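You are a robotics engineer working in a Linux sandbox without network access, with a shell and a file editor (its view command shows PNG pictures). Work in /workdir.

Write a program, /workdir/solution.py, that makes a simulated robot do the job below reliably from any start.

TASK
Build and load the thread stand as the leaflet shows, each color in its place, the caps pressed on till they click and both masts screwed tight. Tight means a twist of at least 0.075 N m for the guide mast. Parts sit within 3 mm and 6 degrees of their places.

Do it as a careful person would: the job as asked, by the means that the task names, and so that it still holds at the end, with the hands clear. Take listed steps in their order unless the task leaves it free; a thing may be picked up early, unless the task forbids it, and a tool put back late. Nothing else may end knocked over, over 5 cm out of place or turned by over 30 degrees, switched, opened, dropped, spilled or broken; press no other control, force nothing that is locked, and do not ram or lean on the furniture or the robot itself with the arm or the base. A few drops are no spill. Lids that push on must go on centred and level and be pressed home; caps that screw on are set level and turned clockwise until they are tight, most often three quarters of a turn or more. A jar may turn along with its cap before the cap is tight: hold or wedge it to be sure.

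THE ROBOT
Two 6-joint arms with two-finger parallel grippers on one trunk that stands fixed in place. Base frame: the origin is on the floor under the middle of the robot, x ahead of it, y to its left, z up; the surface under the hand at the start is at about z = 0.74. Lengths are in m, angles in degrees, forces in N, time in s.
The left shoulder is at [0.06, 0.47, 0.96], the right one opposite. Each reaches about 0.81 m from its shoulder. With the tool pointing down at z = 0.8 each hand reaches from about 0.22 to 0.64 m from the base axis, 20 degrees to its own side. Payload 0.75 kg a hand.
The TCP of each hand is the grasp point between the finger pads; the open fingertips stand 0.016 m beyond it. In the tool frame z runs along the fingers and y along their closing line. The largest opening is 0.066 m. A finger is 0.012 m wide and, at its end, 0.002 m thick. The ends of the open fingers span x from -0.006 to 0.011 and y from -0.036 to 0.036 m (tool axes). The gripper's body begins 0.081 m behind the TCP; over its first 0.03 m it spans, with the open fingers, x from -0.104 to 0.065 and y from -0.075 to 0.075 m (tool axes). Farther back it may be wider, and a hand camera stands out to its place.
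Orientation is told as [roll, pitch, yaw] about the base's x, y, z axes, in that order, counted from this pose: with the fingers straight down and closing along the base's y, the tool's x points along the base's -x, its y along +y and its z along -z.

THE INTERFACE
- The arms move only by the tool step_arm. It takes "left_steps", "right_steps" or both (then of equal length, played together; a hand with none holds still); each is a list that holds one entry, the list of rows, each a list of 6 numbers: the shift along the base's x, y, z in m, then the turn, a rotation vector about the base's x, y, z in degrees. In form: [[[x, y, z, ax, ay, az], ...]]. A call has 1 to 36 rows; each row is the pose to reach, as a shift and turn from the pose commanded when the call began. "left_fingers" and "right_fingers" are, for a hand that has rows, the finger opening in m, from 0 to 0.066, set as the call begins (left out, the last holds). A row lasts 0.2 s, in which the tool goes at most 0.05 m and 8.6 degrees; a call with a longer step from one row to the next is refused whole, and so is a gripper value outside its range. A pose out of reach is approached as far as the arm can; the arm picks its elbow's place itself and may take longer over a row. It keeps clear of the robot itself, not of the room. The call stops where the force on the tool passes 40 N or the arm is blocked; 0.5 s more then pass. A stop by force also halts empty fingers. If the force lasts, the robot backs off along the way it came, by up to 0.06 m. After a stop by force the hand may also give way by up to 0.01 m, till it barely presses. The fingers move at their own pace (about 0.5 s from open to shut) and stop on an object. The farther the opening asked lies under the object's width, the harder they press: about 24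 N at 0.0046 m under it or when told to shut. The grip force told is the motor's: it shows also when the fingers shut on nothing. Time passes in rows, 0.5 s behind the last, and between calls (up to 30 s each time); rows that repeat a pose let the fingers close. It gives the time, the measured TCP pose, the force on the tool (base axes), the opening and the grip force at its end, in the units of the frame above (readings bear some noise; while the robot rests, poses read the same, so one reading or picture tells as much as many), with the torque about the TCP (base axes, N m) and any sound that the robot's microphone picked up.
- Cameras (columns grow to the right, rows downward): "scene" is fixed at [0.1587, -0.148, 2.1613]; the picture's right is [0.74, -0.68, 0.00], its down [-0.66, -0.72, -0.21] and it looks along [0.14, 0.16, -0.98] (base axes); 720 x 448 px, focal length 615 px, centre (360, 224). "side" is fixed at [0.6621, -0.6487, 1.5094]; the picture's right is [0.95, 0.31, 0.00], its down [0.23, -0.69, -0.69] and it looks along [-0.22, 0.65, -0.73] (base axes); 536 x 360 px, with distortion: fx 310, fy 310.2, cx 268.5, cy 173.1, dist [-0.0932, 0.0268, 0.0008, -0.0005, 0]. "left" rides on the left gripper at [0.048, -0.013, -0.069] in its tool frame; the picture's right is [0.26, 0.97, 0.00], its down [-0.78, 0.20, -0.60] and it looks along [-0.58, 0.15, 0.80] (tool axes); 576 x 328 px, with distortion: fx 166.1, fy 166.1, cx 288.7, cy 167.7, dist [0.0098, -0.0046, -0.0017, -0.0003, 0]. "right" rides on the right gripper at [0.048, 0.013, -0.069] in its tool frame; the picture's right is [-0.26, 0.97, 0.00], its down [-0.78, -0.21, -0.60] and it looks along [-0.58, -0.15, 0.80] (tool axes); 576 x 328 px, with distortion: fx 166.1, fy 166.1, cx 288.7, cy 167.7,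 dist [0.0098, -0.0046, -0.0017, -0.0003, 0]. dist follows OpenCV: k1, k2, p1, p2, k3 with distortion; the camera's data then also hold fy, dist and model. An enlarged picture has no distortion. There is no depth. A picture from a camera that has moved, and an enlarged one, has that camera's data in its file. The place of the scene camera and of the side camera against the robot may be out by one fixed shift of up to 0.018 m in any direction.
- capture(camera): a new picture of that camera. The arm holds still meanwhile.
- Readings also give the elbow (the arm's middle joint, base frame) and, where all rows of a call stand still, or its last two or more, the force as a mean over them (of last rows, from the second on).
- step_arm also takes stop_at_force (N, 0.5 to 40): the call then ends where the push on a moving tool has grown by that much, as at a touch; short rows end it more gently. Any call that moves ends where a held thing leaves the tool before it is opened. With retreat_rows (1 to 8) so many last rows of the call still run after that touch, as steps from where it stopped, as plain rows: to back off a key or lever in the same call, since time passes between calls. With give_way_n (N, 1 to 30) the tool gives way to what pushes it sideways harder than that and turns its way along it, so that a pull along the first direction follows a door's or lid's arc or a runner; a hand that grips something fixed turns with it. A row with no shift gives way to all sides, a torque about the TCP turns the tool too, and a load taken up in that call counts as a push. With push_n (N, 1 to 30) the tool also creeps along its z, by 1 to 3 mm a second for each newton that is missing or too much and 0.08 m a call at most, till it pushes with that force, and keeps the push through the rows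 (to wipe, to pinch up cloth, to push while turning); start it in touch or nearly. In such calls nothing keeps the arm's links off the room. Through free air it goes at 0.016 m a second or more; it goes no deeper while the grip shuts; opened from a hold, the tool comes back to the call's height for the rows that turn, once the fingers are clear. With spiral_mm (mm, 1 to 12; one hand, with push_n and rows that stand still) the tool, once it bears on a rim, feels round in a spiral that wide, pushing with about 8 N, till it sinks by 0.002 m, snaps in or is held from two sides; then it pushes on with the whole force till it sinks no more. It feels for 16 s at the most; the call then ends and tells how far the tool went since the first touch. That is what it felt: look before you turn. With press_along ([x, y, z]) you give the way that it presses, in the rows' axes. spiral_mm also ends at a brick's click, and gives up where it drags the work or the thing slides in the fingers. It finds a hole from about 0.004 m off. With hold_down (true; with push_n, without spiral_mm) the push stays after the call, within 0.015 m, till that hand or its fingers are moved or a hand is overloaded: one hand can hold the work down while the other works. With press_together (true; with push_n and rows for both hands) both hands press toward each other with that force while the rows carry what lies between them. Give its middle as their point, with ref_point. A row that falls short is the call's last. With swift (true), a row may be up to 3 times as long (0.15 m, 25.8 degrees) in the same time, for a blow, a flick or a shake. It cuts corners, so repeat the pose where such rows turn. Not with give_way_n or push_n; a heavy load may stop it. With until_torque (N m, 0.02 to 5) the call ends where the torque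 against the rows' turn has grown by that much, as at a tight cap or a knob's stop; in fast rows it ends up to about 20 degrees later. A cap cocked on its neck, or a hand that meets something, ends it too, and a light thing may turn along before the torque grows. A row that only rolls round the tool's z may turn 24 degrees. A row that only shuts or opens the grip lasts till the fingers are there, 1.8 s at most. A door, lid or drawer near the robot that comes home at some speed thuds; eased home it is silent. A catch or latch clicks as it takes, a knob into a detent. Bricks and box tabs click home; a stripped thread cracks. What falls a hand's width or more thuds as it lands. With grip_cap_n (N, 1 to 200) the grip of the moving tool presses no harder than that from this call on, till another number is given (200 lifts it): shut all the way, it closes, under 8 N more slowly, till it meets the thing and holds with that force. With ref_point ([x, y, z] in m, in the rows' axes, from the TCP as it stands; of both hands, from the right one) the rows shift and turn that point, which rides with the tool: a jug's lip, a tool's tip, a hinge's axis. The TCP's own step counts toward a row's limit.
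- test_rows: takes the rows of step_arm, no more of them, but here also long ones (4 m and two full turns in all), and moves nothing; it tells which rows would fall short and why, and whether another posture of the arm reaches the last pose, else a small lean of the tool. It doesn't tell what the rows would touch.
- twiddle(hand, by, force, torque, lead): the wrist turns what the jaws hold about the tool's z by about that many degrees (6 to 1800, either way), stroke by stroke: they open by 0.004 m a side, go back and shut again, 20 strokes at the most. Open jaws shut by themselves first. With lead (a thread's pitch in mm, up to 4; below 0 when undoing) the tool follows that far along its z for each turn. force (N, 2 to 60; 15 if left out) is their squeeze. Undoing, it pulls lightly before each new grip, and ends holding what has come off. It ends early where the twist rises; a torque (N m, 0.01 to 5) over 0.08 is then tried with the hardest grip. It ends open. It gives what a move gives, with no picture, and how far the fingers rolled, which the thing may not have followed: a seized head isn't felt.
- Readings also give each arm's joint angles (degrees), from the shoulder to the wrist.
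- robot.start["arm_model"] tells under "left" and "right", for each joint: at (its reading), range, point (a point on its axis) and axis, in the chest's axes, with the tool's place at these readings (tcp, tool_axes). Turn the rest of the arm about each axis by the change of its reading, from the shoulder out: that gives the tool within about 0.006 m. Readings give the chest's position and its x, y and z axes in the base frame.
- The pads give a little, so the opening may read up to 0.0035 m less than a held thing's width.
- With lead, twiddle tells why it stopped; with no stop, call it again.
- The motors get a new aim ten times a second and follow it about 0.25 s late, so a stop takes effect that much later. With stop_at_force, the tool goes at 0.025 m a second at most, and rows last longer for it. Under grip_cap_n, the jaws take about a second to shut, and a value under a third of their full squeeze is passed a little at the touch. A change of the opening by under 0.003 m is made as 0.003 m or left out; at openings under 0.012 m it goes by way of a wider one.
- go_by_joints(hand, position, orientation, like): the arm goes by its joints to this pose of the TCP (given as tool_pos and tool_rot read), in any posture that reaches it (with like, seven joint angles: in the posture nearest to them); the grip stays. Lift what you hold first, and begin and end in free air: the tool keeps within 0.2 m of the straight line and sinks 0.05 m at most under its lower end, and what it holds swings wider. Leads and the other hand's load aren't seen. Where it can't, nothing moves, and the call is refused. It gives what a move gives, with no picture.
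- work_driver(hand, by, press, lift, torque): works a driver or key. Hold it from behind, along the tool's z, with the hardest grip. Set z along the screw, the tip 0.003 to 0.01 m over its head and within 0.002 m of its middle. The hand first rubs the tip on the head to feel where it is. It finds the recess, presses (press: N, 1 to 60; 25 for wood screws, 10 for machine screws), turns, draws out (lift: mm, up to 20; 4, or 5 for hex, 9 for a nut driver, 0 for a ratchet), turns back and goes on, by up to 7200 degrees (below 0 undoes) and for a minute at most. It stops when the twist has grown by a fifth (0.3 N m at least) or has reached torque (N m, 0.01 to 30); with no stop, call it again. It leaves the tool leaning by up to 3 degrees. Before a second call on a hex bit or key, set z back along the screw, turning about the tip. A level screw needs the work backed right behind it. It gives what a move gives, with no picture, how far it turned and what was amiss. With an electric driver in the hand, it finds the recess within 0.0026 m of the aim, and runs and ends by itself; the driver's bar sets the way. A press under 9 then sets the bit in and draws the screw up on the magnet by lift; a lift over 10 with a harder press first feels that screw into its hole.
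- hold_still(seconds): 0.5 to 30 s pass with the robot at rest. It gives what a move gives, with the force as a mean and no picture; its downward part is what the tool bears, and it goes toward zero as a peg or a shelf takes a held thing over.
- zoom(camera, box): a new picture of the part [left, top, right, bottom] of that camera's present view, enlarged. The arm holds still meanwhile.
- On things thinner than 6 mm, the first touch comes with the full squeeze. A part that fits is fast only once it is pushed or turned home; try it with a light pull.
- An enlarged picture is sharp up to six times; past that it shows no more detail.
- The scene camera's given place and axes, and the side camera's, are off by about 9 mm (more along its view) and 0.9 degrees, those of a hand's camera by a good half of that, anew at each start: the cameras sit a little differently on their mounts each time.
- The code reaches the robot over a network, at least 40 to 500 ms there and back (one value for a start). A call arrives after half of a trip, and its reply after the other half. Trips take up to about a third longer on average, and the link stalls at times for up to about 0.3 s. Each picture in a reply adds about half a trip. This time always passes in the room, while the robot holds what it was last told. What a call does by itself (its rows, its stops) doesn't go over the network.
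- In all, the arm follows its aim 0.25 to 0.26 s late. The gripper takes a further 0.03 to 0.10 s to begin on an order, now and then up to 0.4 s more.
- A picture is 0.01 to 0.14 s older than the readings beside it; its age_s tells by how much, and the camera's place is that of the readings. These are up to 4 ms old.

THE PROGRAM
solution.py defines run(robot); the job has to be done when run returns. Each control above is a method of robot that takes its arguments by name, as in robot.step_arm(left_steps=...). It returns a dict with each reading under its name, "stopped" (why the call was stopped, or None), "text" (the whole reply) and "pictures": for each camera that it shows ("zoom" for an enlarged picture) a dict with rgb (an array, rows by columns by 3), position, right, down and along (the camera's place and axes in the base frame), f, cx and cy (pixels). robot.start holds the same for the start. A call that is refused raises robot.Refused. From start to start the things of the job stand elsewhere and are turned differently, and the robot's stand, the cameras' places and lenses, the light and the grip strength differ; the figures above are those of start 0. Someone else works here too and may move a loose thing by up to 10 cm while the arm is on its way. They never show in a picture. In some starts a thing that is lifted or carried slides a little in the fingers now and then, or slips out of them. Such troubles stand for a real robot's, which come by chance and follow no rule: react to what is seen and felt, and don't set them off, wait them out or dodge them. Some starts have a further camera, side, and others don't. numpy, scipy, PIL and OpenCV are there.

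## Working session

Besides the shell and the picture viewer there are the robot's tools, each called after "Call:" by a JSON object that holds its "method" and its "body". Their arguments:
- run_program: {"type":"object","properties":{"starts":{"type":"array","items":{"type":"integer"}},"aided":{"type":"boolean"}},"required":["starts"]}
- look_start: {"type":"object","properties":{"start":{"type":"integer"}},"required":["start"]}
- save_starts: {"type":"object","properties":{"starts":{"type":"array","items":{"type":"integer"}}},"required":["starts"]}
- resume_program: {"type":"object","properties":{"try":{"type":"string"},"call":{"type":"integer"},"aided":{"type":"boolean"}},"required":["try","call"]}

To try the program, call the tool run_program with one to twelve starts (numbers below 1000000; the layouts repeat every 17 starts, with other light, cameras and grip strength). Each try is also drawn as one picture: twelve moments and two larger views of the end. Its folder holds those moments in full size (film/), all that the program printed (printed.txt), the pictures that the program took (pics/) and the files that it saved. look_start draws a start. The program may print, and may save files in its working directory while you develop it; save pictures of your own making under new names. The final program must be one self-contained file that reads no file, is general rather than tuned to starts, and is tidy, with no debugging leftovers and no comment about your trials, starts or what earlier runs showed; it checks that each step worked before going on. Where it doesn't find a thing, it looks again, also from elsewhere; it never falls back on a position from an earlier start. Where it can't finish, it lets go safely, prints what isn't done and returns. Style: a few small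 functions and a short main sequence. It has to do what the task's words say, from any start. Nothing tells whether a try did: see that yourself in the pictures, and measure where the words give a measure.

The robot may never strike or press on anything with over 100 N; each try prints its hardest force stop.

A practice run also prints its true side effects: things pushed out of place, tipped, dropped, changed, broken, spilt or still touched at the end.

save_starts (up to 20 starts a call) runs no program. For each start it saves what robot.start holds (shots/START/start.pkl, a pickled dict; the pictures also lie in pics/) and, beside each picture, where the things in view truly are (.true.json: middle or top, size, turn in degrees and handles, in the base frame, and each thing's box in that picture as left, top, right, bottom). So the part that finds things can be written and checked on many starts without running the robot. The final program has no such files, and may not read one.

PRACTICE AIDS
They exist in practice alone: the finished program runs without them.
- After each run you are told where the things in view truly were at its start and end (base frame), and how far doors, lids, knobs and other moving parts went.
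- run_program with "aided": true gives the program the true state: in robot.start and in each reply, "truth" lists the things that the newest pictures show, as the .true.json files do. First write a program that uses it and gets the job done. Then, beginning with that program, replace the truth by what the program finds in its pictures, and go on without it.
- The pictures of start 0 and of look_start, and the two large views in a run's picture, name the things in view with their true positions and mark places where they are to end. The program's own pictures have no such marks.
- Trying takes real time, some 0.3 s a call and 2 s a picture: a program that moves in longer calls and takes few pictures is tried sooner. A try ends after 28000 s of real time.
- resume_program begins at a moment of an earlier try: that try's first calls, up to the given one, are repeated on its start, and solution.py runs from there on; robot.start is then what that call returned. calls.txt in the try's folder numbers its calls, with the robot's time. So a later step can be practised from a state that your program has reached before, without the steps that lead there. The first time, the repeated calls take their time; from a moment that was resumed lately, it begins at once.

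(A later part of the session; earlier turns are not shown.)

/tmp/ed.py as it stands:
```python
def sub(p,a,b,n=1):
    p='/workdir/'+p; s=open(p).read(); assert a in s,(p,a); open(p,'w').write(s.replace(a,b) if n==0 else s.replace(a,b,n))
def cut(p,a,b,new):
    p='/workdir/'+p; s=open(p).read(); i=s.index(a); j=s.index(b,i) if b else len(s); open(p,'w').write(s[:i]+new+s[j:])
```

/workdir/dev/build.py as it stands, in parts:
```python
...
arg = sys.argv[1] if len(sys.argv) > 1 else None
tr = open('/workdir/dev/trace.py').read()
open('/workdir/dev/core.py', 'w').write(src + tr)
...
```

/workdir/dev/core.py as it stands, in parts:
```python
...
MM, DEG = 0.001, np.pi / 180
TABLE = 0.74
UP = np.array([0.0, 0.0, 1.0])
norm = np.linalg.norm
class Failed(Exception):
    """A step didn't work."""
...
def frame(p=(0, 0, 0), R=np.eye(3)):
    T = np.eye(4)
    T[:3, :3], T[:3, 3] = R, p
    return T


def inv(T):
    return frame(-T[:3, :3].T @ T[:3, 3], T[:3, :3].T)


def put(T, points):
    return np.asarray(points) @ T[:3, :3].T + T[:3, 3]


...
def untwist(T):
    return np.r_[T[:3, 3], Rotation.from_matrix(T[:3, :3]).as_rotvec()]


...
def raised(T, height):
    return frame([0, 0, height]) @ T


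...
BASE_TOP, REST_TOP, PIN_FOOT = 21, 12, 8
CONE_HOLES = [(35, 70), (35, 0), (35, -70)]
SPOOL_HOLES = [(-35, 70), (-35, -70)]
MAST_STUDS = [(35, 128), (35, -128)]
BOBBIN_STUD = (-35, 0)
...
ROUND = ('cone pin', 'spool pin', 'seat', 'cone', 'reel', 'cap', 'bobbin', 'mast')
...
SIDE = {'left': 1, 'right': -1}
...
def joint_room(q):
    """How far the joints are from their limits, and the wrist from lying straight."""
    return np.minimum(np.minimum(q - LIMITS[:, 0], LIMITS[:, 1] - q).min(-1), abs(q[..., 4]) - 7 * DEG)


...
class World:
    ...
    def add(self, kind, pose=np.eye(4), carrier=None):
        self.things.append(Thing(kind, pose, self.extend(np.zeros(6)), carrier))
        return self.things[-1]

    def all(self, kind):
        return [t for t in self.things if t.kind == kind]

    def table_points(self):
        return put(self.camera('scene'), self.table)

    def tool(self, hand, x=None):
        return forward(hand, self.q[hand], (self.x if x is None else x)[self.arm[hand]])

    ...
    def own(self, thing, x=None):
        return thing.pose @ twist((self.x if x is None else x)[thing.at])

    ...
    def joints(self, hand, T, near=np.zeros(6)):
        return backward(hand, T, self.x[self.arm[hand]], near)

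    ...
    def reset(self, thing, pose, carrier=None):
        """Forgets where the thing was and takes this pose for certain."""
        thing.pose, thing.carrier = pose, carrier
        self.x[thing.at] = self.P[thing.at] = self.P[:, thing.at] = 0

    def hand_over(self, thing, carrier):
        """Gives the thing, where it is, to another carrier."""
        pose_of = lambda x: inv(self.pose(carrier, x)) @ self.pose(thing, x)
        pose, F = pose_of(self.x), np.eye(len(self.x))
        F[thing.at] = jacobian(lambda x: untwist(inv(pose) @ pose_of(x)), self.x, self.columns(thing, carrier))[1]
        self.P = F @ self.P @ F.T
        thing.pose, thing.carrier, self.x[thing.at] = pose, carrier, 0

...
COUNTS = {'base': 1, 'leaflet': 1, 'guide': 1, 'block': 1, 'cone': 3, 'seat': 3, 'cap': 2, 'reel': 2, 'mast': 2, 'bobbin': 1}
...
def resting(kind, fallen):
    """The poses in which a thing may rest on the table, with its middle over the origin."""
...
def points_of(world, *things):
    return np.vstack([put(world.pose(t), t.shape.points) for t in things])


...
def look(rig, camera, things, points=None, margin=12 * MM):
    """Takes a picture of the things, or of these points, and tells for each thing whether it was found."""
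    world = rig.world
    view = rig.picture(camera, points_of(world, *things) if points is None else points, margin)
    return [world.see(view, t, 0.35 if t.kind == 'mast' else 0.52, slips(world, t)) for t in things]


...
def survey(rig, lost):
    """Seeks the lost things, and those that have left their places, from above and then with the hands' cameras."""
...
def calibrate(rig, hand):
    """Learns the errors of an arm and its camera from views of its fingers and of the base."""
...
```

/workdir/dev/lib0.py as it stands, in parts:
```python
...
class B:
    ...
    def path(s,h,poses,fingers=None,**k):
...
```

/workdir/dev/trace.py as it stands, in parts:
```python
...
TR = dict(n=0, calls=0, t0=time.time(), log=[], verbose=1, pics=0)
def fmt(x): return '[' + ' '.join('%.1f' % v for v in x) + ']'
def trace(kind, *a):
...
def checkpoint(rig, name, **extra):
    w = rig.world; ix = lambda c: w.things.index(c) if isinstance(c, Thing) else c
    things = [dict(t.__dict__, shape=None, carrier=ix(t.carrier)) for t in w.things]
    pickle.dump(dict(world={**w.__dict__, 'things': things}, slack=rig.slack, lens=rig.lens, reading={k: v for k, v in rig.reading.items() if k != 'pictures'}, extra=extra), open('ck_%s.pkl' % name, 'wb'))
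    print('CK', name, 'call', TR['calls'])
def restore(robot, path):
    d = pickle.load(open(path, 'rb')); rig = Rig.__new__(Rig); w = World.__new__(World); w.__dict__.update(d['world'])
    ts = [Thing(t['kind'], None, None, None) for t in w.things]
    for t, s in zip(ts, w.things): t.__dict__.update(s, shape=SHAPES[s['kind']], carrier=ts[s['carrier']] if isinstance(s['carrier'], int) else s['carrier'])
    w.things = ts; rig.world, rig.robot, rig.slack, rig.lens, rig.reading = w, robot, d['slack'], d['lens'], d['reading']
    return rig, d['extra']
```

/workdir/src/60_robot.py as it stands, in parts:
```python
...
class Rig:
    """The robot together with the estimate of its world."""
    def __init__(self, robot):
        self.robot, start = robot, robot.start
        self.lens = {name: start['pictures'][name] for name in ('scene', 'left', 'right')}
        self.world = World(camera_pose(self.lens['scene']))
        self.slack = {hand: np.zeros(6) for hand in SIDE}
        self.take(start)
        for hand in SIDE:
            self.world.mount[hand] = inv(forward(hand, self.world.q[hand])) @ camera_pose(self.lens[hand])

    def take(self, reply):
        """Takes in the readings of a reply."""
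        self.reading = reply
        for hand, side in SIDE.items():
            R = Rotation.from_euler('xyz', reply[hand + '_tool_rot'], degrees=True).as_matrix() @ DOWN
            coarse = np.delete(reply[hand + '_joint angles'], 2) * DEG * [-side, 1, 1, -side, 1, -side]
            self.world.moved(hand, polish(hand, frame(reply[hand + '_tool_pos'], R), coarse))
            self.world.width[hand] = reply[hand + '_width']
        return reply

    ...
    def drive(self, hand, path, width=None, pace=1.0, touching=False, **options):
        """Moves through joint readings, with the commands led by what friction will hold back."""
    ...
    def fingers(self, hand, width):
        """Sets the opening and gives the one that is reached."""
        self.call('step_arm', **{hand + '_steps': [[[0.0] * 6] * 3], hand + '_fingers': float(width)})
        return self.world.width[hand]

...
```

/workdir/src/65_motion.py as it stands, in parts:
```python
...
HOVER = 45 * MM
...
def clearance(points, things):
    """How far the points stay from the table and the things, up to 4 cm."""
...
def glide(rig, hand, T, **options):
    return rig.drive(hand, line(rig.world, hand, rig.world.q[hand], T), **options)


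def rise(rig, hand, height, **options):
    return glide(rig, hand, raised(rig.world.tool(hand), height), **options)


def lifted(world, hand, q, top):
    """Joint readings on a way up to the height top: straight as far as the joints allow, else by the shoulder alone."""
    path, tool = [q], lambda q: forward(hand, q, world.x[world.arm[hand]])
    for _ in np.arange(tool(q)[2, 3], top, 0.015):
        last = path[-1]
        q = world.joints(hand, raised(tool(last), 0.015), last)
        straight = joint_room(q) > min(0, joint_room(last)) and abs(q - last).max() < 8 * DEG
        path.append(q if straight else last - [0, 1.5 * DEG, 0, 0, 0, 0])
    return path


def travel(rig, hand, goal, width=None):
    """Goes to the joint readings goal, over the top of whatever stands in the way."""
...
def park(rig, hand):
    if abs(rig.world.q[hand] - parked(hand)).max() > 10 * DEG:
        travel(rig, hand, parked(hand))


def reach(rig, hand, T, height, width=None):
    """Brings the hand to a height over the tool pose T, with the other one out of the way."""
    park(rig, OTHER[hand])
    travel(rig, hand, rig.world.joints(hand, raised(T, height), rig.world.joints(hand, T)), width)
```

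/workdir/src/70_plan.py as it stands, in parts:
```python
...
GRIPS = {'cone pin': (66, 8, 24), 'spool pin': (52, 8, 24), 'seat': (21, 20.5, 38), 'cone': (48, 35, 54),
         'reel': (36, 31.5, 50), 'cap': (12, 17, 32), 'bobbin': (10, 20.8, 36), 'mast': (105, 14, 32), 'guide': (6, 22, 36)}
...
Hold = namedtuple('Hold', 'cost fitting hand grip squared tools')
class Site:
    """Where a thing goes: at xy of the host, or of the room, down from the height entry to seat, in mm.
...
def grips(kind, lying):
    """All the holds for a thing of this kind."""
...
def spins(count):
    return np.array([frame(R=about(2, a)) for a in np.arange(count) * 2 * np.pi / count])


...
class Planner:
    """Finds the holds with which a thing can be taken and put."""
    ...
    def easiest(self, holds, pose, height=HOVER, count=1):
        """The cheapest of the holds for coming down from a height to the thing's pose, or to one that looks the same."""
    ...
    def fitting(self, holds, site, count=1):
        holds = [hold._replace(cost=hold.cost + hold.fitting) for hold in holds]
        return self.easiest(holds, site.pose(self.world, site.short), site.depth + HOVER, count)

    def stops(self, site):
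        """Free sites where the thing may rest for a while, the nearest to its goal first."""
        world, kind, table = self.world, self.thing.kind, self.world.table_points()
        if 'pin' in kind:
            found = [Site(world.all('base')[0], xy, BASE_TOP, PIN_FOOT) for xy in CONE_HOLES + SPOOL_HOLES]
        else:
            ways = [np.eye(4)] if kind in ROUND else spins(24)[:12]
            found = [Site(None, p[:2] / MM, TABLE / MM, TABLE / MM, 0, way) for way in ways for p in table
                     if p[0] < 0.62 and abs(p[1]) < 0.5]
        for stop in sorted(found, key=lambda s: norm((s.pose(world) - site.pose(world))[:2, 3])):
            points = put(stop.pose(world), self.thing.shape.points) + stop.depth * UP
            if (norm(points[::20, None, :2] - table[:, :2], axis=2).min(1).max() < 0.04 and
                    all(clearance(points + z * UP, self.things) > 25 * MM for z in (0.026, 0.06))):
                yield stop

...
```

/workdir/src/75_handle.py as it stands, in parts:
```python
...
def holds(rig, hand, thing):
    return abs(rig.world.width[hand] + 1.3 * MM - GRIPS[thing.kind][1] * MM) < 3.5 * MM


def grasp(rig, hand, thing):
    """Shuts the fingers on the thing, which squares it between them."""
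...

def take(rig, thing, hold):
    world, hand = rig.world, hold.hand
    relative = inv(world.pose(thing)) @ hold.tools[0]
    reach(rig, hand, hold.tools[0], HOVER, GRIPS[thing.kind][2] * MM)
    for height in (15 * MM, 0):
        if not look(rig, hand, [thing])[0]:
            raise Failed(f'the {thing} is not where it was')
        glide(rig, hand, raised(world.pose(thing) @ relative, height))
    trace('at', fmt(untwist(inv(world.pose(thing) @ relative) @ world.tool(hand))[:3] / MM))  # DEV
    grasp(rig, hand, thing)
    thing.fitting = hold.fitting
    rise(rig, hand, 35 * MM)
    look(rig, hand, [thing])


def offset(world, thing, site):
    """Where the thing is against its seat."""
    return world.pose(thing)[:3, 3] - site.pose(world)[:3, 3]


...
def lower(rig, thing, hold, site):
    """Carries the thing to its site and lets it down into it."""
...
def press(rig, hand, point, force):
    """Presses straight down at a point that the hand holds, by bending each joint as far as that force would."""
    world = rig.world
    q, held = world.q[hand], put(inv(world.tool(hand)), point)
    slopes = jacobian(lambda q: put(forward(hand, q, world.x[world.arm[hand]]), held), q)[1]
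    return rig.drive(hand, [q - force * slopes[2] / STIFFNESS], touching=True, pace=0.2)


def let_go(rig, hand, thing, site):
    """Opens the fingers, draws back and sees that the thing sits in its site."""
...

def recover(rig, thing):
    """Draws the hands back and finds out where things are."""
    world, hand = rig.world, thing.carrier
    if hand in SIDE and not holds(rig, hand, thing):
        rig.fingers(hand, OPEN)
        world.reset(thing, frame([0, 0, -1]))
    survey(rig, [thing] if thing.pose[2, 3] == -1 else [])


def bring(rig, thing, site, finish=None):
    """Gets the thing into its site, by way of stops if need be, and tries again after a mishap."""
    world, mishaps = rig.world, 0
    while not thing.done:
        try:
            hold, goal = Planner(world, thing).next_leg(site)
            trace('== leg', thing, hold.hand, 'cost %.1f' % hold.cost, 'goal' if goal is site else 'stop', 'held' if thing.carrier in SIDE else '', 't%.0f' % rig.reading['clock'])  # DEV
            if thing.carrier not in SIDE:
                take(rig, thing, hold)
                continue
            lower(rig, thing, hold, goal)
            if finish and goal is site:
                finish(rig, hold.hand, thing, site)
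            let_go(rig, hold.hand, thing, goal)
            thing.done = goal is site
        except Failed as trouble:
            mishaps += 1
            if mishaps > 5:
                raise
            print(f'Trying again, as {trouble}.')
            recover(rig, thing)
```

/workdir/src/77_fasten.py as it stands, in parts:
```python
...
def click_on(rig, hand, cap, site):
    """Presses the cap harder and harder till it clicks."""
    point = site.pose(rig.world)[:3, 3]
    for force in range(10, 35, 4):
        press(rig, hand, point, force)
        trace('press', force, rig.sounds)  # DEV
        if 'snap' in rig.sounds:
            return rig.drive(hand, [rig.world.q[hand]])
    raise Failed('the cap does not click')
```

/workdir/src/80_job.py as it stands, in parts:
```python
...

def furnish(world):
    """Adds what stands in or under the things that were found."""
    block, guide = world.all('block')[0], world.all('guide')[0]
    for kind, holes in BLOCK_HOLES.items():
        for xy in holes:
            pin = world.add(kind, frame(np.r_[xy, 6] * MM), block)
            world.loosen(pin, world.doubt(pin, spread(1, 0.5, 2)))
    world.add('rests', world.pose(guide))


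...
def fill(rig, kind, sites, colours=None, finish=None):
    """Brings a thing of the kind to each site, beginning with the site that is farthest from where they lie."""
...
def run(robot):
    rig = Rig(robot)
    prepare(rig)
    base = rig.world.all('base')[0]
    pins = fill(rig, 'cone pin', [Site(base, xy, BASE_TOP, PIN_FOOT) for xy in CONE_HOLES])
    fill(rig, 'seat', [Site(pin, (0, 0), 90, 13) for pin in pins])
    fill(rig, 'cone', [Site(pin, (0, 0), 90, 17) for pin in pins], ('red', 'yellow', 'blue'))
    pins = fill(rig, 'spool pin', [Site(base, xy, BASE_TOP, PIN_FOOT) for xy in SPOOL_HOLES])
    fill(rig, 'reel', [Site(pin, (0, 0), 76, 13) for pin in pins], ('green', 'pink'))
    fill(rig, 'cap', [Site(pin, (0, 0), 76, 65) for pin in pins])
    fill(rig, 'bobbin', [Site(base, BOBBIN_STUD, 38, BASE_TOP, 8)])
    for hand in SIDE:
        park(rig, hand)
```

```bash
cd /workdir; cat > /tmp/e5.py <<'EOF'
import sys; sys.path.insert(0,'/tmp')
from ed import *
sub('src/60_robot.py',"        self.slack = {hand: np.zeros(6) for hand in SIDE}\n","        self.slack, self.sounds = {hand: np.zeros(6) for hand in SIDE}, ''\n")
sub('src/60_robot.py',"        self.reading = reply\n","        self.reading = reply\n        self.sounds += str(reply.get('heard', ''))\n")
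sub('src/65_motion.py',"""    for _ in np.arange(tool(q)[2, 3], top, 0.015):
        last = path[-1]
        q = world.joints(hand, raised(tool(last), 0.015), last)
        straight = joint_room(q) > min(0, joint_room(last)) and abs(q - last).max() < 8 * DEG
        path.append(q if straight else last - [0, 1.5 * DEG, 0, 0, 0, 0])
""","""    for step in np.diff([*np.arange(tool(q)[2, 3], top - 1 * MM, 0.02), top]):
        last = path[-1]
        q = world.joints(hand, raised(tool(last), step), last)
        straight = joint_room(q) > min(0, joint_room(last)) and abs(q - last).max() < 10 * DEG
        path.append(q if straight else last - [0, step / 0.6, 0, 0, 0, 0])
""")
sub('src/65_motion.py',"    travel(rig, hand, rig.world.joints(hand, raised(T, height), rig.world.joints(hand, T)), width)","    travel(rig, hand, lifted(rig.world, hand, rig.world.joints(hand, T), T[2, 3] + height)[-1], width)")
cut('src/75_handle.py','def take(','def offset(','''def take(rig, thing, hold):
    """Comes down on the thing, looking as it goes, and grips it."""
    world, hand = rig.world, hold.hand
    relative = inv(world.pose(thing)) @ hold.tools[0]
    above = points_of(world, thing)[:, 2].max() + 25 * MM - hold.tools[0][2, 3]
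    reach(rig, hand, hold.tools[0], max(HOVER, above), GRIPS[thing.kind][2] * MM)
    for height in (15 * MM, 0):
        if not look(rig, hand, [thing])[0]:
            raise Failed(f'the {thing} is not where it was')
        glide(rig, hand, raised(world.pose(thing) @ relative, height))
    trace('at', fmt(untwist(inv(world.pose(thing) @ relative) @ world.tool(hand))[:3] / MM))  # DEV
    grasp(rig, hand, thing)
    thing.fitting = hold.fitting


''')
cut('src/75_handle.py','def recover(',None,'')
sub('src/77_fasten.py',"""    point = site.pose(rig.world)[:3, 3]
    for force in range(10, 35, 4):
        press(rig, hand, point, force)
        trace('press', force, rig.sounds)  # DEV
        if 'snap' in rig.sounds:
            return rig.drive(hand, [rig.world.q[hand]])
    raise Failed('the cap does not click')
""","""    world, rig.sounds = rig.world, ''
    world.hand_over(cap, site.host)
    for force in range(10, 35, 4):
        press(rig, hand, site.pose(world)[:3, 3], force)
        trace('press', force, rig.sounds, fmt(rig.reading[hand + '_ft_force']))  # DEV
        if 'snap' in rig.sounds:
            rig.drive(hand, [world.q[hand]])
            return
    raise Failed('the cap does not click')
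""")
sub('src/80_job.py','def furnish(','''def recover(rig, thing):
    """Draws the hands back and finds out where things are."""
    world = rig.world
    if thing.carrier in SIDE and not holds(rig, thing.carrier, thing):
        world.reset(thing, frame([0, 0, -1]))
    for hand in SIDE:
        if thing.carrier != hand and world.width[hand] < (GRIPS[thing.kind][2] - 3) * MM:
            rig.fingers(hand, GRIPS[thing.kind][2] * MM)
    survey(rig, [thing] if thing.pose[2, 3] == -1 else [])


def advance(rig, thing, site, fasten):
    """Takes the thing up, or puts it in its site or at a stop on the way there."""
    world = rig.world
    hold, goal = Planner(world, thing).next_leg(site)
    trace('== leg', thing, hold.hand, 'cost %.1f' % hold.cost, 'goal' if goal is site else 'stop', 'held' if thing.carrier in SIDE else '', 't%.0f' % rig.reading['clock'])  # DEV
    if thing.carrier in SIDE:
        lower(rig, thing, hold, goal)
    else:
        engaged = fasten and thing.carrier is site.host
        take(rig, thing, hold)
        if not engaged:
            rise(rig, hold.hand, 35 * MM)
            look(rig, hold.hand, [thing])
            return
    if fasten and goal is site:
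        fasten(rig, hold.hand, thing, site)
    let_go(rig, hold.hand, thing, goal)
    thing.done = goal is site


def bring(rig, thing, site, fasten=None):
    """Gets the thing into its site, and tries again after a mishap."""
    mishaps = 0
    while not thing.done:
        try:
            advance(rig, thing, site, fasten)
        except Failed as trouble:
            mishaps += 1
            if mishaps > 5:
                raise
            print(f'Trying again, as {trouble}.')
            recover(rig, thing)


def furnish(''')
sub('src/80_job.py','finish','fasten',0)
sub('src/80_job.py',"""    fill(rig, 'cap', [Site(pin, (0, 0), 76, 65) for pin in pins])
    fill(rig, 'bobbin', [Site(base, BOBBIN_STUD, 38, BASE_TOP, 8)])
""","""    fill(rig, 'cap', [Site(pin, (0, 0), 76, 65, 3) for pin in pins], fasten=click_on)
    fill(rig, 'bobbin', [Site(base, BOBBIN_STUD, 38, BASE_TOP, 8)])
    checkpoint(rig, 'masts')  # DEV
    fill(rig, 'mast', [Site(base, xy, 35, BASE_TOP, 5) for xy in MAST_STUDS], fasten=screw)
    checkpoint(rig, 'guide')  # DEV
    fill(rig, 'guide', [Site(base, (35, 0), 195, 181)])
""")
cut('src/70_plan.py','    def stops(self, site):',None,'''    def stops(self, site, lying):
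        """Free sites where the thing may rest for a while, the nearest to its goal first."""
        world, kind, table = self.world, self.thing.kind, self.world.table_points()
        if 'pin' in kind and not lying:
            found = [Site(world.all('base')[0], xy, BASE_TOP, PIN_FOOT) for xy in CONE_HOLES + SPOOL_HOLES]
        else:
            ways = [np.eye(4)] if kind in ROUND else spins(24)[:12]
            if lying:
                ways = [raised(pose, -TABLE) for pose in resting(kind, True)[1::12]]
            found = [Site(None, p[:2] / MM, TABLE / MM, TABLE / MM, 0, way) for way in ways for p in table
                     if p[0] < 0.62 and abs(p[1]) < 0.5]
        for stop in sorted(found, key=lambda s: norm((s.pose(world) - site.pose(world))[:2, 3])):
            points = put(stop.pose(world), self.thing.shape.points) + stop.depth * UP
            if (norm(points[::20, None, :2] - table[:, :2], axis=2).min(1).max() < 0.04 and
                    all(clearance(points + z * UP, self.things) > 25 * MM for z in (0.026, 0.06))):
                yield stop

    def detours(self, starts, ends, stops, best):
        """Legs to stops where one of the holds ends can take over, till none can be much cheaper than the best."""
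        for n, stop in enumerate(stops if starts and ends else ()):
            if best < starts[0].cost + ends[0].cost + 4 + n / 30:
                break
            pose, height = stop.pose(self.world), stop.depth + HOVER
            for onward in self.easiest(ends, pose, height):
                for hold in self.easiest(starts, pose, height):
                    best = min(best, hold.cost + onward.cost + 2)
                    yield hold.cost + onward.cost + 2, hold, stop

    def next_leg(self, site):
        """A hold and the site to take the thing to with it: the goal, or a stop from which other holds get there."""
        world, kind, pose = self.world, self.thing.kind, self.world.pose(self.thing)
        if self.thing.carrier in SIDE:
            grip = inv(world.own(self.thing))
            starts = [Hold(0, self.thing.fitting, self.thing.carrier, grip, grip, ())]
        else:
            starts = self.easiest(grips(kind, pose[2, 2] < 0.7), pose, count=16)
        legs = [(hold.cost, hold, site) for hold in self.fitting(starts, site)]
        best = legs[0][0] if legs else np.inf
        if best > 7:
            legs += self.detours(starts, self.fitting(grips(kind, False), site, 8), self.stops(site, False), best)
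        if not legs and pose[2, 2] < 0.7:
            raising = [hold for hold in grips(kind, True) if hold.grip[2, 2] < -0.1]
            legs += self.detours(starts, raising, self.stops(site, True), best)
        TR['why'] = len(starts)  # DEV
        if not legs:
            raise Failed(f'no hand can bring the {self.thing} to its place')
        return min(legs, key=lambda leg: leg[0])[1:]
''')
sub('dev/trace.py',"rig.world, rig.robot, rig.slack,","rig.sounds = ''; rig.world, rig.robot, rig.slack,")
EOF
python /tmp/e5.py; python dev/build.py core; timeout 560 python dev/plan_all.py 13 0  & timeout 560 python dev/plan_all.py 16 14; wait
cat > dev/t_mast.py <<'EOF'
def run(robot):
    TR['verbose']=2
    rig=Rig(robot); w=rig.world
    survey(rig, [w.add(kind, frame([0, 0, -1])) for kind, count in COUNTS.items() for _ in range(count)]); furnish(w)
    base=w.all('base')[0]
    calibrate(rig,'right'); calibrate(rig,'left')
    fill(rig, 'mast', [Site(base, xy, 35, BASE_TOP, 5) for xy in MAST_STUDS], fasten=screw)
    checkpoint(rig,'guide')
    site=Site(base, (35, 0), 195, 181); g=w.all('guide')[0]
    advance(rig,g,site,None); advance(rig,g,site,None)
    for hand in SIDE: park(rig, hand)
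EOF
python dev/build.py dev/t_mast.py
```

```text
13 10s ceL0:0>R35:1 mtR75@70:1>L25@105:0 mtR138@41:12r-30>R75@70:1r7>R25@105:0 geR30@-116:10r-20
16 17s stL57:1>R25:1 ceL65:0>R25:1 ceL35:1>R25:1 mtR130@44:3(6s)>L90@70:2r-7>L35@105:1 mtR75@70:1>R25@105:0 **guide FAIL 0**
0 8s mtR75@70:1r7>L25@105:0 mtR65@70:1>R25@105:0 geL30@-116:9r20
14 12s stL35:1>R15:1 ceL43:2>R15:1 ceL50:1>R15:1 rlL65:1>R15:1 mtR75@70:1>R35@105:1 mtR75@70:1>R25@105:0 geR30@-116:10r-20
1632 lines
```

Call:
{"method": "run_program", "body": {"starts": [34,35,39,41]}}

```text
start 34: the program ran to its end; ended at 826 s after 342 calls; force stops 0; side effects: ts guide is still touched; picture: runs/029_start34/film.png
truly, at the start (base frame, m): thread stand base middle [0.468, 0.061, 0.759], turned -84.0 degrees; cone pin middle [0.533, -0.159, 0.791], turned -104.0 degrees; cone seat middle [0.414, 0.306, 0.756], turned 6.0 degrees; thread cone middle [0.564, 0.338, 0.775], turned 146.0 degrees; cone pin middle [0.521, -0.208, 0.791], turned -104.0 degrees; cone seat middle [0.321, 0.059, 0.756], turned 83.0 degrees; thread cone middle [0.699, 0.26, 0.775], turned -1.0 degrees; cone pin middle [0.508, -0.256, 0.791], turned -104.0 degrees; cone seat middle [0.337, 0.381, 0.756], turned 1.0 degrees; thread cone middle [0.427, 0.394, 0.775], turned 168.0 degrees; spool pin middle [0.478, -0.171, 0.784], turned -104.0 degrees; thread reel middle [0.465, 0.493, 0.765], turned 62.0 degrees; spool pin middle [0.466, -0.22, 0.784], turned -104.0 degrees; thread reel middle [0.348, 0.48, 0.765], turned -20.0 degrees; wound bobbin middle [0.483, -0.37, 0.746], turned 80.0 degrees; thread guide middle [0.64, 0.045, 0.756], turned -89.0 degrees
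truly, at the end (base frame, m): thread stand base middle [0.465, 0.059, 0.759], turned -84.0 degrees; cone pin middle [0.533, -0.159, 0.791], turned -104.0 degrees; cone seat middle [0.414, 0.306, 0.756], turned 6.0 degrees; thread cone middle [0.564, 0.338, 0.775], turned 146.0 degrees; cone pin middle [0.521, -0.208, 0.791], turned -104.0 degrees; cone seat middle [0.321, 0.059, 0.756], turned 83.0 degrees; thread cone middle [0.699, 0.26, 0.775], turned -1.0 degrees; cone pin middle [0.508, -0.256, 0.791], turned -104.0 degrees; cone seat middle [0.337, 0.381, 0.756], turned 1.0 degrees; thread cone middle [0.427, 0.394, 0.775], turned 168.0 degrees; spool pin middle [0.478, -0.171, 0.784], turned -104.0 degrees; thread reel middle [0.465, 0.493, 0.765], turned 62.0 degrees; spool pin middle [0.466, -0.22, 0.784], turned -104.0 degrees; thread reel middle [0.348, 0.48, 0.765], turned -20.0 degrees; wound bobbin middle [0.483, -0.37, 0.746], turned 80.0 degrees; thread guide middle [0.506, 0.065, 0.94], turned -83.0 degrees
EXC Failed('the guide does not go in')
CK guide call 307
<run_path>.Failed: the guide does not go in
real time 773 s, cpu 55 s, calls 342

start 35: the program ran to its end; ended at 843 s after 400 calls; force stops 0; side effects: none; picture: runs/029_start35/film.png
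truly, at the start (base frame, m): thread stand base middle [0.468, -0.067, 0.759], turned -86.0 degrees; cone pin middle [0.537, -0.292, 0.791], turned -98.0 degrees; cone seat middle [0.313, -0.073, 0.756], turned 101.0 degrees; thread cone middle [0.563, 0.15, 0.775], turned -128.0 degrees; cone pin middle [0.53, -0.342, 0.791], turned -98.0 degrees; cone seat middle [0.519, 0.311, 0.756], turned -73.0 degrees; thread cone middle [0.392, 0.209, 0.775], turned -57.0 degrees; cone pin middle [0.523, -0.391, 0.791], turned -98.0 degrees; cone seat middle [0.352, 0.389, 0.756], turned 32.0 degrees; thread cone middle [0.701, -0.107, 0.775], turned -55.0 degrees; spool pin middle [0.484, -0.31, 0.784], turned -98.0 degrees; thread reel middle [0.307, 0.097, 0.765], turned 27.0 degrees; spool pin middle [0.477, -0.36, 0.784], turned -98.0 degrees; thread reel middle [0.334, 0.008, 0.765], turned -139.0 degrees; wound bobbin middle [0.405, -0.358, 0.746], turned -63.0 degrees; thread guide middle [0.604, -0.097, 0.756], turned -87.0 degrees
truly, at the end (base frame, m): thread stand base middle [0.463, -0.065, 0.759], turned -84.0 degrees; cone pin middle [0.537, -0.292, 0.791], turned -98.0 degrees; cone seat middle [0.313, -0.073, 0.756], turned 101.0 degrees; thread cone middle [0.563, 0.15, 0.775], turned -128.0 degrees; cone pin middle [0.53, -0.342, 0.791], turned -98.0 degrees; cone seat middle [0.519, 0.311, 0.756], turned -73.0 degrees; thread cone middle [0.392, 0.209, 0.775], turned -57.0 degrees; cone pin middle [0.523, -0.391, 0.791], turned -98.0 degrees; cone seat middle [0.352, 0.389, 0.756], turned 32.0 degrees; thread cone middle [0.701, -0.107, 0.775], turned -55.0 degrees; spool pin middle [0.484, -0.31, 0.784], turned -98.0 degrees; thread reel middle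 [0.307, 0.097, 0.765], turned 27.0 degrees; spool pin middle [0.477, -0.36, 0.784], turned -98.0 degrees; thread reel middle [0.334, 0.008, 0.765], turned -139.0 degrees; wound bobbin middle [0.405, -0.358, 0.746], turned -63.0 degrees; thread guide middle [0.498, -0.063, 0.927], turned -84.0 degrees
CK guide call 381
real time 791 s, cpu 52 s, calls 400

start 39: the program ran to its end; ended at 700 s after 341 calls; force stops 0; side effects: ts guide is still touched; picture: runs/029_start39/film.png
truly, at the start (base frame, m): thread stand base middle [0.47, -0.112, 0.759], turned -90.0 degrees; cone pin middle [0.49, -0.344, 0.791], turned -92.0 degrees; cone seat middle [0.389, 0.142, 0.756], turned -122.0 degrees; thread cone middle [0.651, 0.109, 0.775], turned 107.0 degrees; cone pin middle [0.489, -0.394, 0.791], turned -92.0 degrees; cone seat middle [0.351, 0.22, 0.756], turned 94.0 degrees; thread cone middle [0.499, 0.18, 0.775], turned 117.0 degrees; cone pin middle [0.487, -0.444, 0.791], turned -92.0 degrees; cone seat middle [0.565, 0.304, 0.756], turned 52.0 degrees; thread cone middle [0.467, 0.095, 0.775], turned 151.0 degrees; spool pin middle [0.44, -0.367, 0.784], turned -92.0 degrees; thread reel middle [0.312, 0.357, 0.765], turned 6.0 degrees; spool pin middle [0.438, -0.417, 0.784], turned -92.0 degrees; thread reel middle [0.615, 0.206, 0.765], turned 52.0 degrees; wound bobbin middle [0.686, -0.35, 0.746], turned 55.0 degrees; thread guide middle [0.616, -0.084, 0.756], turned -105.0 degrees
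truly, at the end (base frame, m): thread stand base middle [0.466, -0.11, 0.759], turned -89.0 degrees; cone pin middle [0.49, -0.344, 0.791], turned -92.0 degrees; cone seat middle [0.389, 0.142, 0.756], turned -122.0 degrees; thread cone middle [0.651, 0.109, 0.775], turned 107.0 degrees; cone pin middle [0.489, -0.394, 0.791], turned -92.0 degrees; cone seat middle [0.351, 0.22, 0.756], turned 94.0 degrees; thread cone middle [0.499, 0.18, 0.775], turned 117.0 degrees; cone pin middle [0.487, -0.444, 0.791], turned -92.0 degrees; cone seat middle [0.565, 0.304, 0.756], turned 52.0 degrees; thread cone middle [0.467, 0.095, 0.775], turned 151.0 degrees; spool pin middle [0.44, -0.367, 0.784], turned -92.0 degrees; thread reel middle [0.312, 0.357, 0.765], turned 6.0 degrees; spool pin middle [0.438, -0.417, 0.784], turned -92.0 degrees; thread reel middle [0.615, 0.206, 0.765], turned 52.0 degrees; wound bobbin middle [0.686, -0.35, 0.746], turned 55.0 degrees; thread guide middle [0.502, -0.106, 0.983], turned -89.0 degrees
EXC Failed('the guide or its place is not where it was')
CK guide call 331
<run_path>.Failed: the guide or its place is not where it was
real time 677 s, cpu 45 s, calls 341

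start 41: the program ran to its end; ended at 819 s after 372 calls; force stops 0; side effects: none; picture: runs/029_start41/film.png
truly, at the start (base frame, m): thread stand base middle [0.47, 0.038, 0.759], turned -96.0 degrees; cone pin middle [0.535, -0.167, 0.791], turned -83.0 degrees; cone seat middle [0.619, 0.351, 0.756], turned 0.0 degrees; thread cone middle [0.314, 0.063, 0.775], turned -85.0 degrees; cone pin middle [0.541, -0.217, 0.791], turned -83.0 degrees; cone seat middle [0.385, 0.331, 0.756], turned -37.0 degrees; thread cone middle [0.338, 0.203, 0.775], turned -59.0 degrees; cone pin middle [0.547, -0.267, 0.791], turned -83.0 degrees; cone seat middle [0.352, 0.477, 0.756], turned 51.0 degrees; thread cone middle [0.527, 0.265, 0.775], turned 176.0 degrees; spool pin middle [0.488, -0.198, 0.784], turned -83.0 degrees; thread reel middle [0.709, 0.215, 0.765], turned 89.0 degrees; spool pin middle [0.495, -0.248, 0.784], turned -83.0 degrees; thread reel middle [0.624, 0.242, 0.765], turned 55.0 degrees; wound bobbin middle [0.453, -0.425, 0.746], turned 140.0 degrees; thread guide middle [0.641, -0.033, 0.756], turned -100.0 degrees
truly, at the end (base frame, m): thread stand base middle [0.465, 0.046, 0.759], turned -94.0 degrees; cone pin middle [0.535, -0.167, 0.791], turned -83.0 degrees; cone seat middle [0.619, 0.351, 0.756], turned 0.0 degrees; thread cone middle [0.314, 0.063, 0.775], turned -85.0 degrees; cone pin middle [0.541, -0.217, 0.791], turned -83.0 degrees; cone seat middle [0.385, 0.331, 0.756], turned -37.0 degrees; thread cone middle [0.338, 0.203, 0.775], turned -59.0 degrees; cone pin middle [0.547, -0.267, 0.791], turned -83.0 degrees; cone seat middle [0.352, 0.477, 0.756], turned 51.0 degrees; thread cone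 middle [0.527, 0.265, 0.775], turned 176.0 degrees; spool pin middle [0.488, -0.198, 0.784], turned -83.0 degrees; thread reel middle [0.709, 0.215, 0.765], turned 89.0 degrees; spool pin middle [0.495, -0.248, 0.784], turned -83.0 degrees; thread reel middle [0.624, 0.242, 0.765], turned 55.0 degrees; wound bobbin middle [0.453, -0.425, 0.746], turned 140.0 degrees; thread guide middle [0.5, 0.044, 0.927], turned -94.0 degrees
Trying again, as go_by_joints was refused: it found no way there; nothing moved.
Trying again, as go_by_joints was refused: it found no way there; nothing moved.
Trying again, as go_by_joints was refused: it found no way there; nothing moved.
CK guide call 350
real time 797 s, cpu 56 s, calls 369
```

```bash
cd /workdir; for s in 34 35 39 41; do echo == $s; grep "stroke" runs/029_start$s/trace.txt | awk '{printf "%s:%s:%s:%s  ", $3,$4,$5,$9}' | sed 's/\]//g'; echo; sed -n '/^CK guide/,$p' runs/029_start$s/trace.txt | grep -v "drive\|File\|\^\^\|~~" | cut -c1-140 | head -42; done
```

```text
== 34
1:140:-0.02:3.2  1:140:-0.02:3.0  1:140:0.02:2.6  1:140:-0.02:2.3  1:140:-0.05:1.9  1:140:0.01:1.6  1:139:-0.03:1.2  1:140:-0.02:0.7  1:140:-0.02:0.3  1:140:0.0:0.0  1:140:0.08:-0.3  1:141:0.05:0.1  1:140:0.03:0.2  0:140:-0.05:0.3  1:139:0.01:4.3  1:139:0.02:3.7  1:140:0.01:3.2  1:140:-0.02:2.7  1:140:0.03:2.4  1:139:-0.03:2.0  1:140:0.02:1.6  1:140:0.01:1.1  1:139:0.01:0.7  1:139:-0.01:0.3  1:141:0.1:-0.1  1:141:0.09:-0.1  1:141:0.09:-0.2  0:140:-0.01:-0.2  
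CK guide call 307
#307 == leg guide left cost 8.8 goal  t760
   see 122 #310 l guide n211 sh 0.79 sur 3.3 d[0.3 -2.2 -3.7] r[-0.2 0.2 0.0]
   see 123 #312 l guide n230 sh 0.75 sur 1.4 d[0.1 -0.9 -0.5] r[-0.2 -0.1 -0.0]
#313 at [2.8 -1.0 3.5]
#314 grip guide 22.6
   see 124 #316 l guide n257 sh 0.71 sur 1.6 d[0.6 -1.8 -1.7] r[-0.1 1.0 0.7]
#316 == leg guide left cost 4.3 goal held t783
   see 125 #318 l base n80 sh 0.82 sur 0.6 d[0.3 -0.7 0.7] r[-0.1 -0.1 -0.1]
   see 126 #318 l guide n257 sh 0.69 sur 0.9 d[-0.1 -1.0 -0.3] r[-0.1 0.1 0.1]
   see 127 #320 l base n72 sh 0.76 sur 0.4 d[0.3 0.1 0.3] r[-0.1 0.0 -0.1]
   see 128 #320 l guide n257 sh 0.69 sur 0.6 d[-0.1 -0.6 -0.4] r[0.1 0.0 0.0]
#320 over [2.0 -0.5 24.7]
#321 read [4.5 0.4 13.5] [1.2 0.2 13.0]
   see 129 #322 l base n65 sh 0.81 sur 0.5 d[0.5 0.6 0.1] r[-0.1 0.1 0.1]
   see 130 #322 l guide n257 sh 0.69 sur 1.5 d[-0.1 0.7 -2.5] r[1.1 -0.0 -0.0] MOVED 98
#322 seen [3.0 0.5 12.0] entry 14
   see 131 #324 l base n69 sh 0.78 sur 0.5 d[-0.1 0.1 0.3] r[-0.1 0.0 0.0]
   see 132 #324 l guide n257 sh 0.72 sur 1.5 d[0.1 -2.9 -0.6] r[0.2 -0.0 0.0]
#324 over [1.1 -1.0 21.1]
#325 read [5.2 -0.6 14.3] [2.7 0.0 17.6]
   see 133 #326 l base n64 sh 0.87 sur 0.5 d[0.4 0.2 0.0] r[-0.1 0.1 0.1]
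   see 134 #326 l guide n260 sh 0.71 sur 2.4 d[-0.2 -0.8 -3.4] r[1.6 -0.0 -0.1] MOVED 153
#326 seen [3.8 -1.5 11.9] entry 14
   see 135 #328 l base n66 sh 0.79 sur 0.4 d[-0.5 -0.3 0.0] r[-0.1 0.0 -0.1]
   see 136 #328 l guide n266 sh 0.69 sur 0.8 d[0.1 -1.0 -0.4] r[0.1 -0.0 0.0]
#328 over [3.6 2.1 20.5]
#329 read [6.9 -0.6 14.1] [6.4 1.4 17.0]
   see 137 #330 l base n61 sh 0.79 sur 0.4 d[0.6 0.6 0.1] r[-0.1 0.0 0.1]
   see 138 #330 l guide n262 sh 0.69 sur 1.7 d[-0.0 -2.5 -3.2] r[1.4 -0.1 -0.1] MOVED 101
#330 seen [5.7 -3.3 12.4] entry 14
   see 139 #332 l base n64 sh 0.72 sur 0.4 d[-0.3 0.3 0.2] r[-0.0 0.0 0.1]
   see 140 #332 l guide n274 sh 0.70 sur 2.1 d[0.3 -1.5 -0.9] r[0.3 -0.1 0.1]
#332 over [0.8 1.5 17.6]
#333 read [5.0 -2.4 14.3] [6.9 -0.5 15.8]
   see 141 #334 l base n44 sh 0.79 sur 0.4 d[0.2 0.4 0.2] r[-0.0 0.0 0.1]
   see 142 #334 l guide n277 sh 0.68 sur 0.9 d[0.2 0.1 -3.3] r[1.5 -0.0 0.1] MOVED 173
#334 seen [3.7 -1.5 12.3] entry 14
   see 143 #336 l base n50 sh 0.71 sur 0.4 d[-0.1 0.2 0.3] r[-0.0 0.0 0.1]
   see 144 #336 l guide n277 sh 0.70 sur 2.9 d[0.3 -1.4 -0.7] r[0.2 -0.0 0.2]
#336 over [3.3 1.2 20.5]
#337 read [6.5 -0.8 14.1] [6.7 1.7 17.0]
== 35
1:140:0.04:4.0  1:140:0.03:3.7  1:140:0.04:3.3  1:140:-0.01:2.9  1:140:-0.02:2.5  1:140:0.02:2.2  1:139:0.01:1.7  1:140:-0.04:1.3  1:141:0.01:0.8  1:141:0.0:0.5  1:140:0.13:0.0  1:141:0.14:-0.0  1:141:0.13:-0.2  0:140:0.0:-0.2  1:140:0.01:4.1  1:140:0.0:3.7  1:140:-0.01:2.6  1:140:0.0:1.7  1:140:0.01:1.3  1:140:0.01:1.8  1:140:-0.05:1.6  1:140:-0.02:0.8  1:140:0.03:0.1  1:140:0.05:0.4  1:140:0.04:0.2  1:140:0.03:0.1  1:140:0.03:0.1  0:141:-0.02:0.0  1:140:0.07:0.1  0:141:0.0:0.0  1:140:0.02:0.1  0:141:0.0:0.1  1:140:0.05:0.2  0:140:-0.02:0.1  1:140:0.04:0.0  0:141:-0.01:0.0  1:140:0.0:0.1  0:141:0.0:0.0  1:140:0.04:0.0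  0:141:-0.06:0.1  
CK guide call 381
#381 == leg guide right cost 6.4 goal  t808
   see 142 #383 r guide n211 sh 0.90 sur 2.9 d[-0.4 -1.5 -2.6] r[-0.1 -0.1 -0.0]
   see 143 #385 r guide n220 sh 0.79 sur 0.7 d[-0.3 -0.3 -0.0] r[0.1 -0.1 0.0]
#386 at [-0.3 0.9 -0.4]
#387 grip guide 22.1
   see 144 #389 r guide n231 sh 0.73 sur 2.3 d[-0.5 1.8 0.1] r[0.3 -1.8 0.2]
#389 == leg guide right cost 1.7 goal held t823
   see 145 #391 r base n36 sh 0.85 sur 0.3 d[0.4 0.7 -0.2] r[-0.0 -0.0 0.0]
   see 146 #391 r guide n226 sh 0.67 sur 2.9 d[-0.4 1.4 0.2] r[0.2 -0.3 0.2]
   see 147 #393 r base n58 sh 0.80 sur 0.2 d[0.1 -0.3 0.1] r[0.0 0.0 0.1]
   see 148 #393 r guide n227 sh 0.68 sur 1.9 d[-0.2 1.3 0.1] r[0.1 -0.1 0.1]
#393 over [-0.4 -0.2 25.1]
#394 read [-1.4 1.2 5.0] [4.5 3.0 5.4]
   see 149 #395 r base n72 sh 0.79 sur 0.3 d[0.4 -0.3 0.1] r[0.0 0.0 0.1]
   see 150 #395 r guide n224 sh 0.74 sur 0.7 d[0.0 -0.0 0.5] r[0.2 -0.1 0.1]
#395 seen [-0.9 1.1 4.3] entry 14
#396 down [-2.0 1.2 2.3] [-12.0 -5.3 -1.3]
   see 151 #399 r base n27 sh 0.78 sur 0.2 d[-0.3 0.4 -0.1] r[-0.0 -0.0 -0.0]
   see 152 #399 r guide n214 sh 0.96 sur 1.2 d[-0.5 -0.7 0.1] r[-0.0 -1.4 0.0]
#399 left guide [-0.1 -0.2 -0.1] tilt [-0.6 0.1]
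== 39
1:105:-0.01:4.0  1:104:0.04:3.8  1:104:0.0:3.5  1:104:0.03:3.2  1:105:0.01:2.9  1:105:-0.01:2.6  1:104:0.0:2.0  1:104:0.04:1.9  1:104:0.04:1.5  1:111:0.04:1.3  1:104:0.01:0.9  1:111:-0.02:0.6  1:112:0.01:0.3  1:118:0.11:-0.1  1:119:0.11:-0.3  1:119:0.13:-0.1  1:119:0.16:-0.3  0:119:0.01:-0.4  1:140:-0.04:4.4  1:140:0.03:4.0  1:140:0.03:3.6  1:140:0.01:3.2  1:140:0.01:2.8  1:140:-0.06:2.3  1:140:0.01:1.9  1:140:-0.02:1.6  1:140:0.01:1.1  1:140:-0.05:0.7  1:140:0.13:0.3  1:140:0.18:0.2  1:141:0.14:0.1  0:140:-0.06:0.2  
CK guide call 331
#331 == leg guide right cost 3.1 goal  t681
   see 126 #333 r guide n217 sh 0.97 sur 1.8 d[-0.8 -0.7 -1.1] r[-0.2 -0.3 -0.1]
   see 127 #335 r guide n231 sh 0.74 sur 1.5 d[0.1 0.4 -0.4] r[0.2 -0.1 0.1]
#336 at [0.3 1.3 -1.0]
#337 grip guide 21.6
   see 128 #339 r guide n176 sh 0.70 sur 1.6 d[-0.0 -0.8 1.4] r[0.5 1.5 -0.0]
#339 == leg guide right cost 1.7 goal held t695
   see 129 #341 r base n52 sh 0.73 sur 0.6 d[-0.5 -0.1 -0.5] r[-0.1 -0.0 -0.2]
   see 130 #341 r guide n172 sh 0.45 sur 0.9 d[-0.1 -0.4 0.2] r[0.0 0.3 0.0]
Traceback (most recent call last):
<run_path>.Failed: the guide or its place is not where it was
== 41
1:140:-0.02:4.2  1:140:0.0:3.9  1:140:-0.01:3.5  1:139:-0.03:3.2  1:140:-0.01:2.7  1:140:0.0:2.4  1:140:0.01:2.0  1:140:-0.01:1.6  1:140:-0.02:1.2  1:140:0.02:0.8  1:139:0.0:0.4  1:139:0.0:0.3  1:140:0.04:0.2  0:140:-0.02:0.1  1:140:0.07:0.1  0:140:-0.03:0.2  1:140:0.0:4.6  1:140:-0.02:4.1  1:139:-0.04:3.7  1:140:-0.03:3.1  1:140:-0.02:2.8  1:140:0.0:2.4  1:140:-0.01:1.9  1:140:0.01:1.5  1:140:-0.02:1.1  1:140:-0.03:0.6  1:140:0.1:0.3  1:140:0.14:0.2  1:140:0.16:0.2  0:140:-0.02:0.2  
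CK guide call 350
#350 == leg guide right cost 11.0 goal  t783
   see 168 #352 r guide n94 sh 0.98 sur 0.9 d[1.2 0.2 -0.7] r[0.0 0.0 0.1]
   see 169 #354 r guide n156 sh 0.85 sur 0.8 d[-0.0 0.5 -0.1] r[0.1 -0.1 0.1]
#355 at [2.0 -0.2 -0.5]
#356 grip guide 21.6
   see 170 #358 r guide n191 sh 0.77 sur 2.2 d[1.5 -2.1 1.6] r[-1.3 0.6 -1.4] MOVED 9
#358 == leg guide right cost 1.6 goal held t798
   see 171 #360 r base n33 sh 0.85 sur 0.6 d[-1.8 -0.1 -0.4] r[-0.1 0.0 -0.1]
   see 172 #360 r guide n187 sh 0.74 sur 0.6 d[-0.1 -0.5 -0.1] r[-0.1 0.0 -0.1]
   see 173 #362 r base n37 sh 0.90 sur 0.3 d[-0.2 -0.3 0.2] r[0.0 -0.0 -0.1]
   see 174 #362 r guide n187 sh 0.74 sur 0.6 d[-0.1 -0.3 0.0] r[-0.1 -0.1 -0.0]
#362 over [1.4 -1.6 26.0]
#363 read [0.8 -1.2 2.9] [1.2 0.5 5.0]
   see 175 #364 r base n66 sh 0.76 sur 0.6 d[0.5 -0.5 0.3] r[0.1 0.0 0.1]
   see 176 #364 r guide n164 sh 0.79 sur 0.4 d[-0.1 0.1 -0.4] r[-0.3 0.0 0.0]
#364 seen [0.3 0.4 3.0] entry 14
#365 down [0.2 -1.6 1.0] [2.5 1.8 6.7]
   see 177 #368 r base n35 sh 0.86 sur 0.4 d[-0.5 0.6 -0.2] r[-0.0 -0.0 -0.0]
   see 178 #368 r guide n157 sh 0.95 sur 0.3 d[-0.1 0.0 0.2] r[-0.0 0.3 0.0]
#368 left guide [-0.0 0.0 0.1] tilt [-0.2 0.2]
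```

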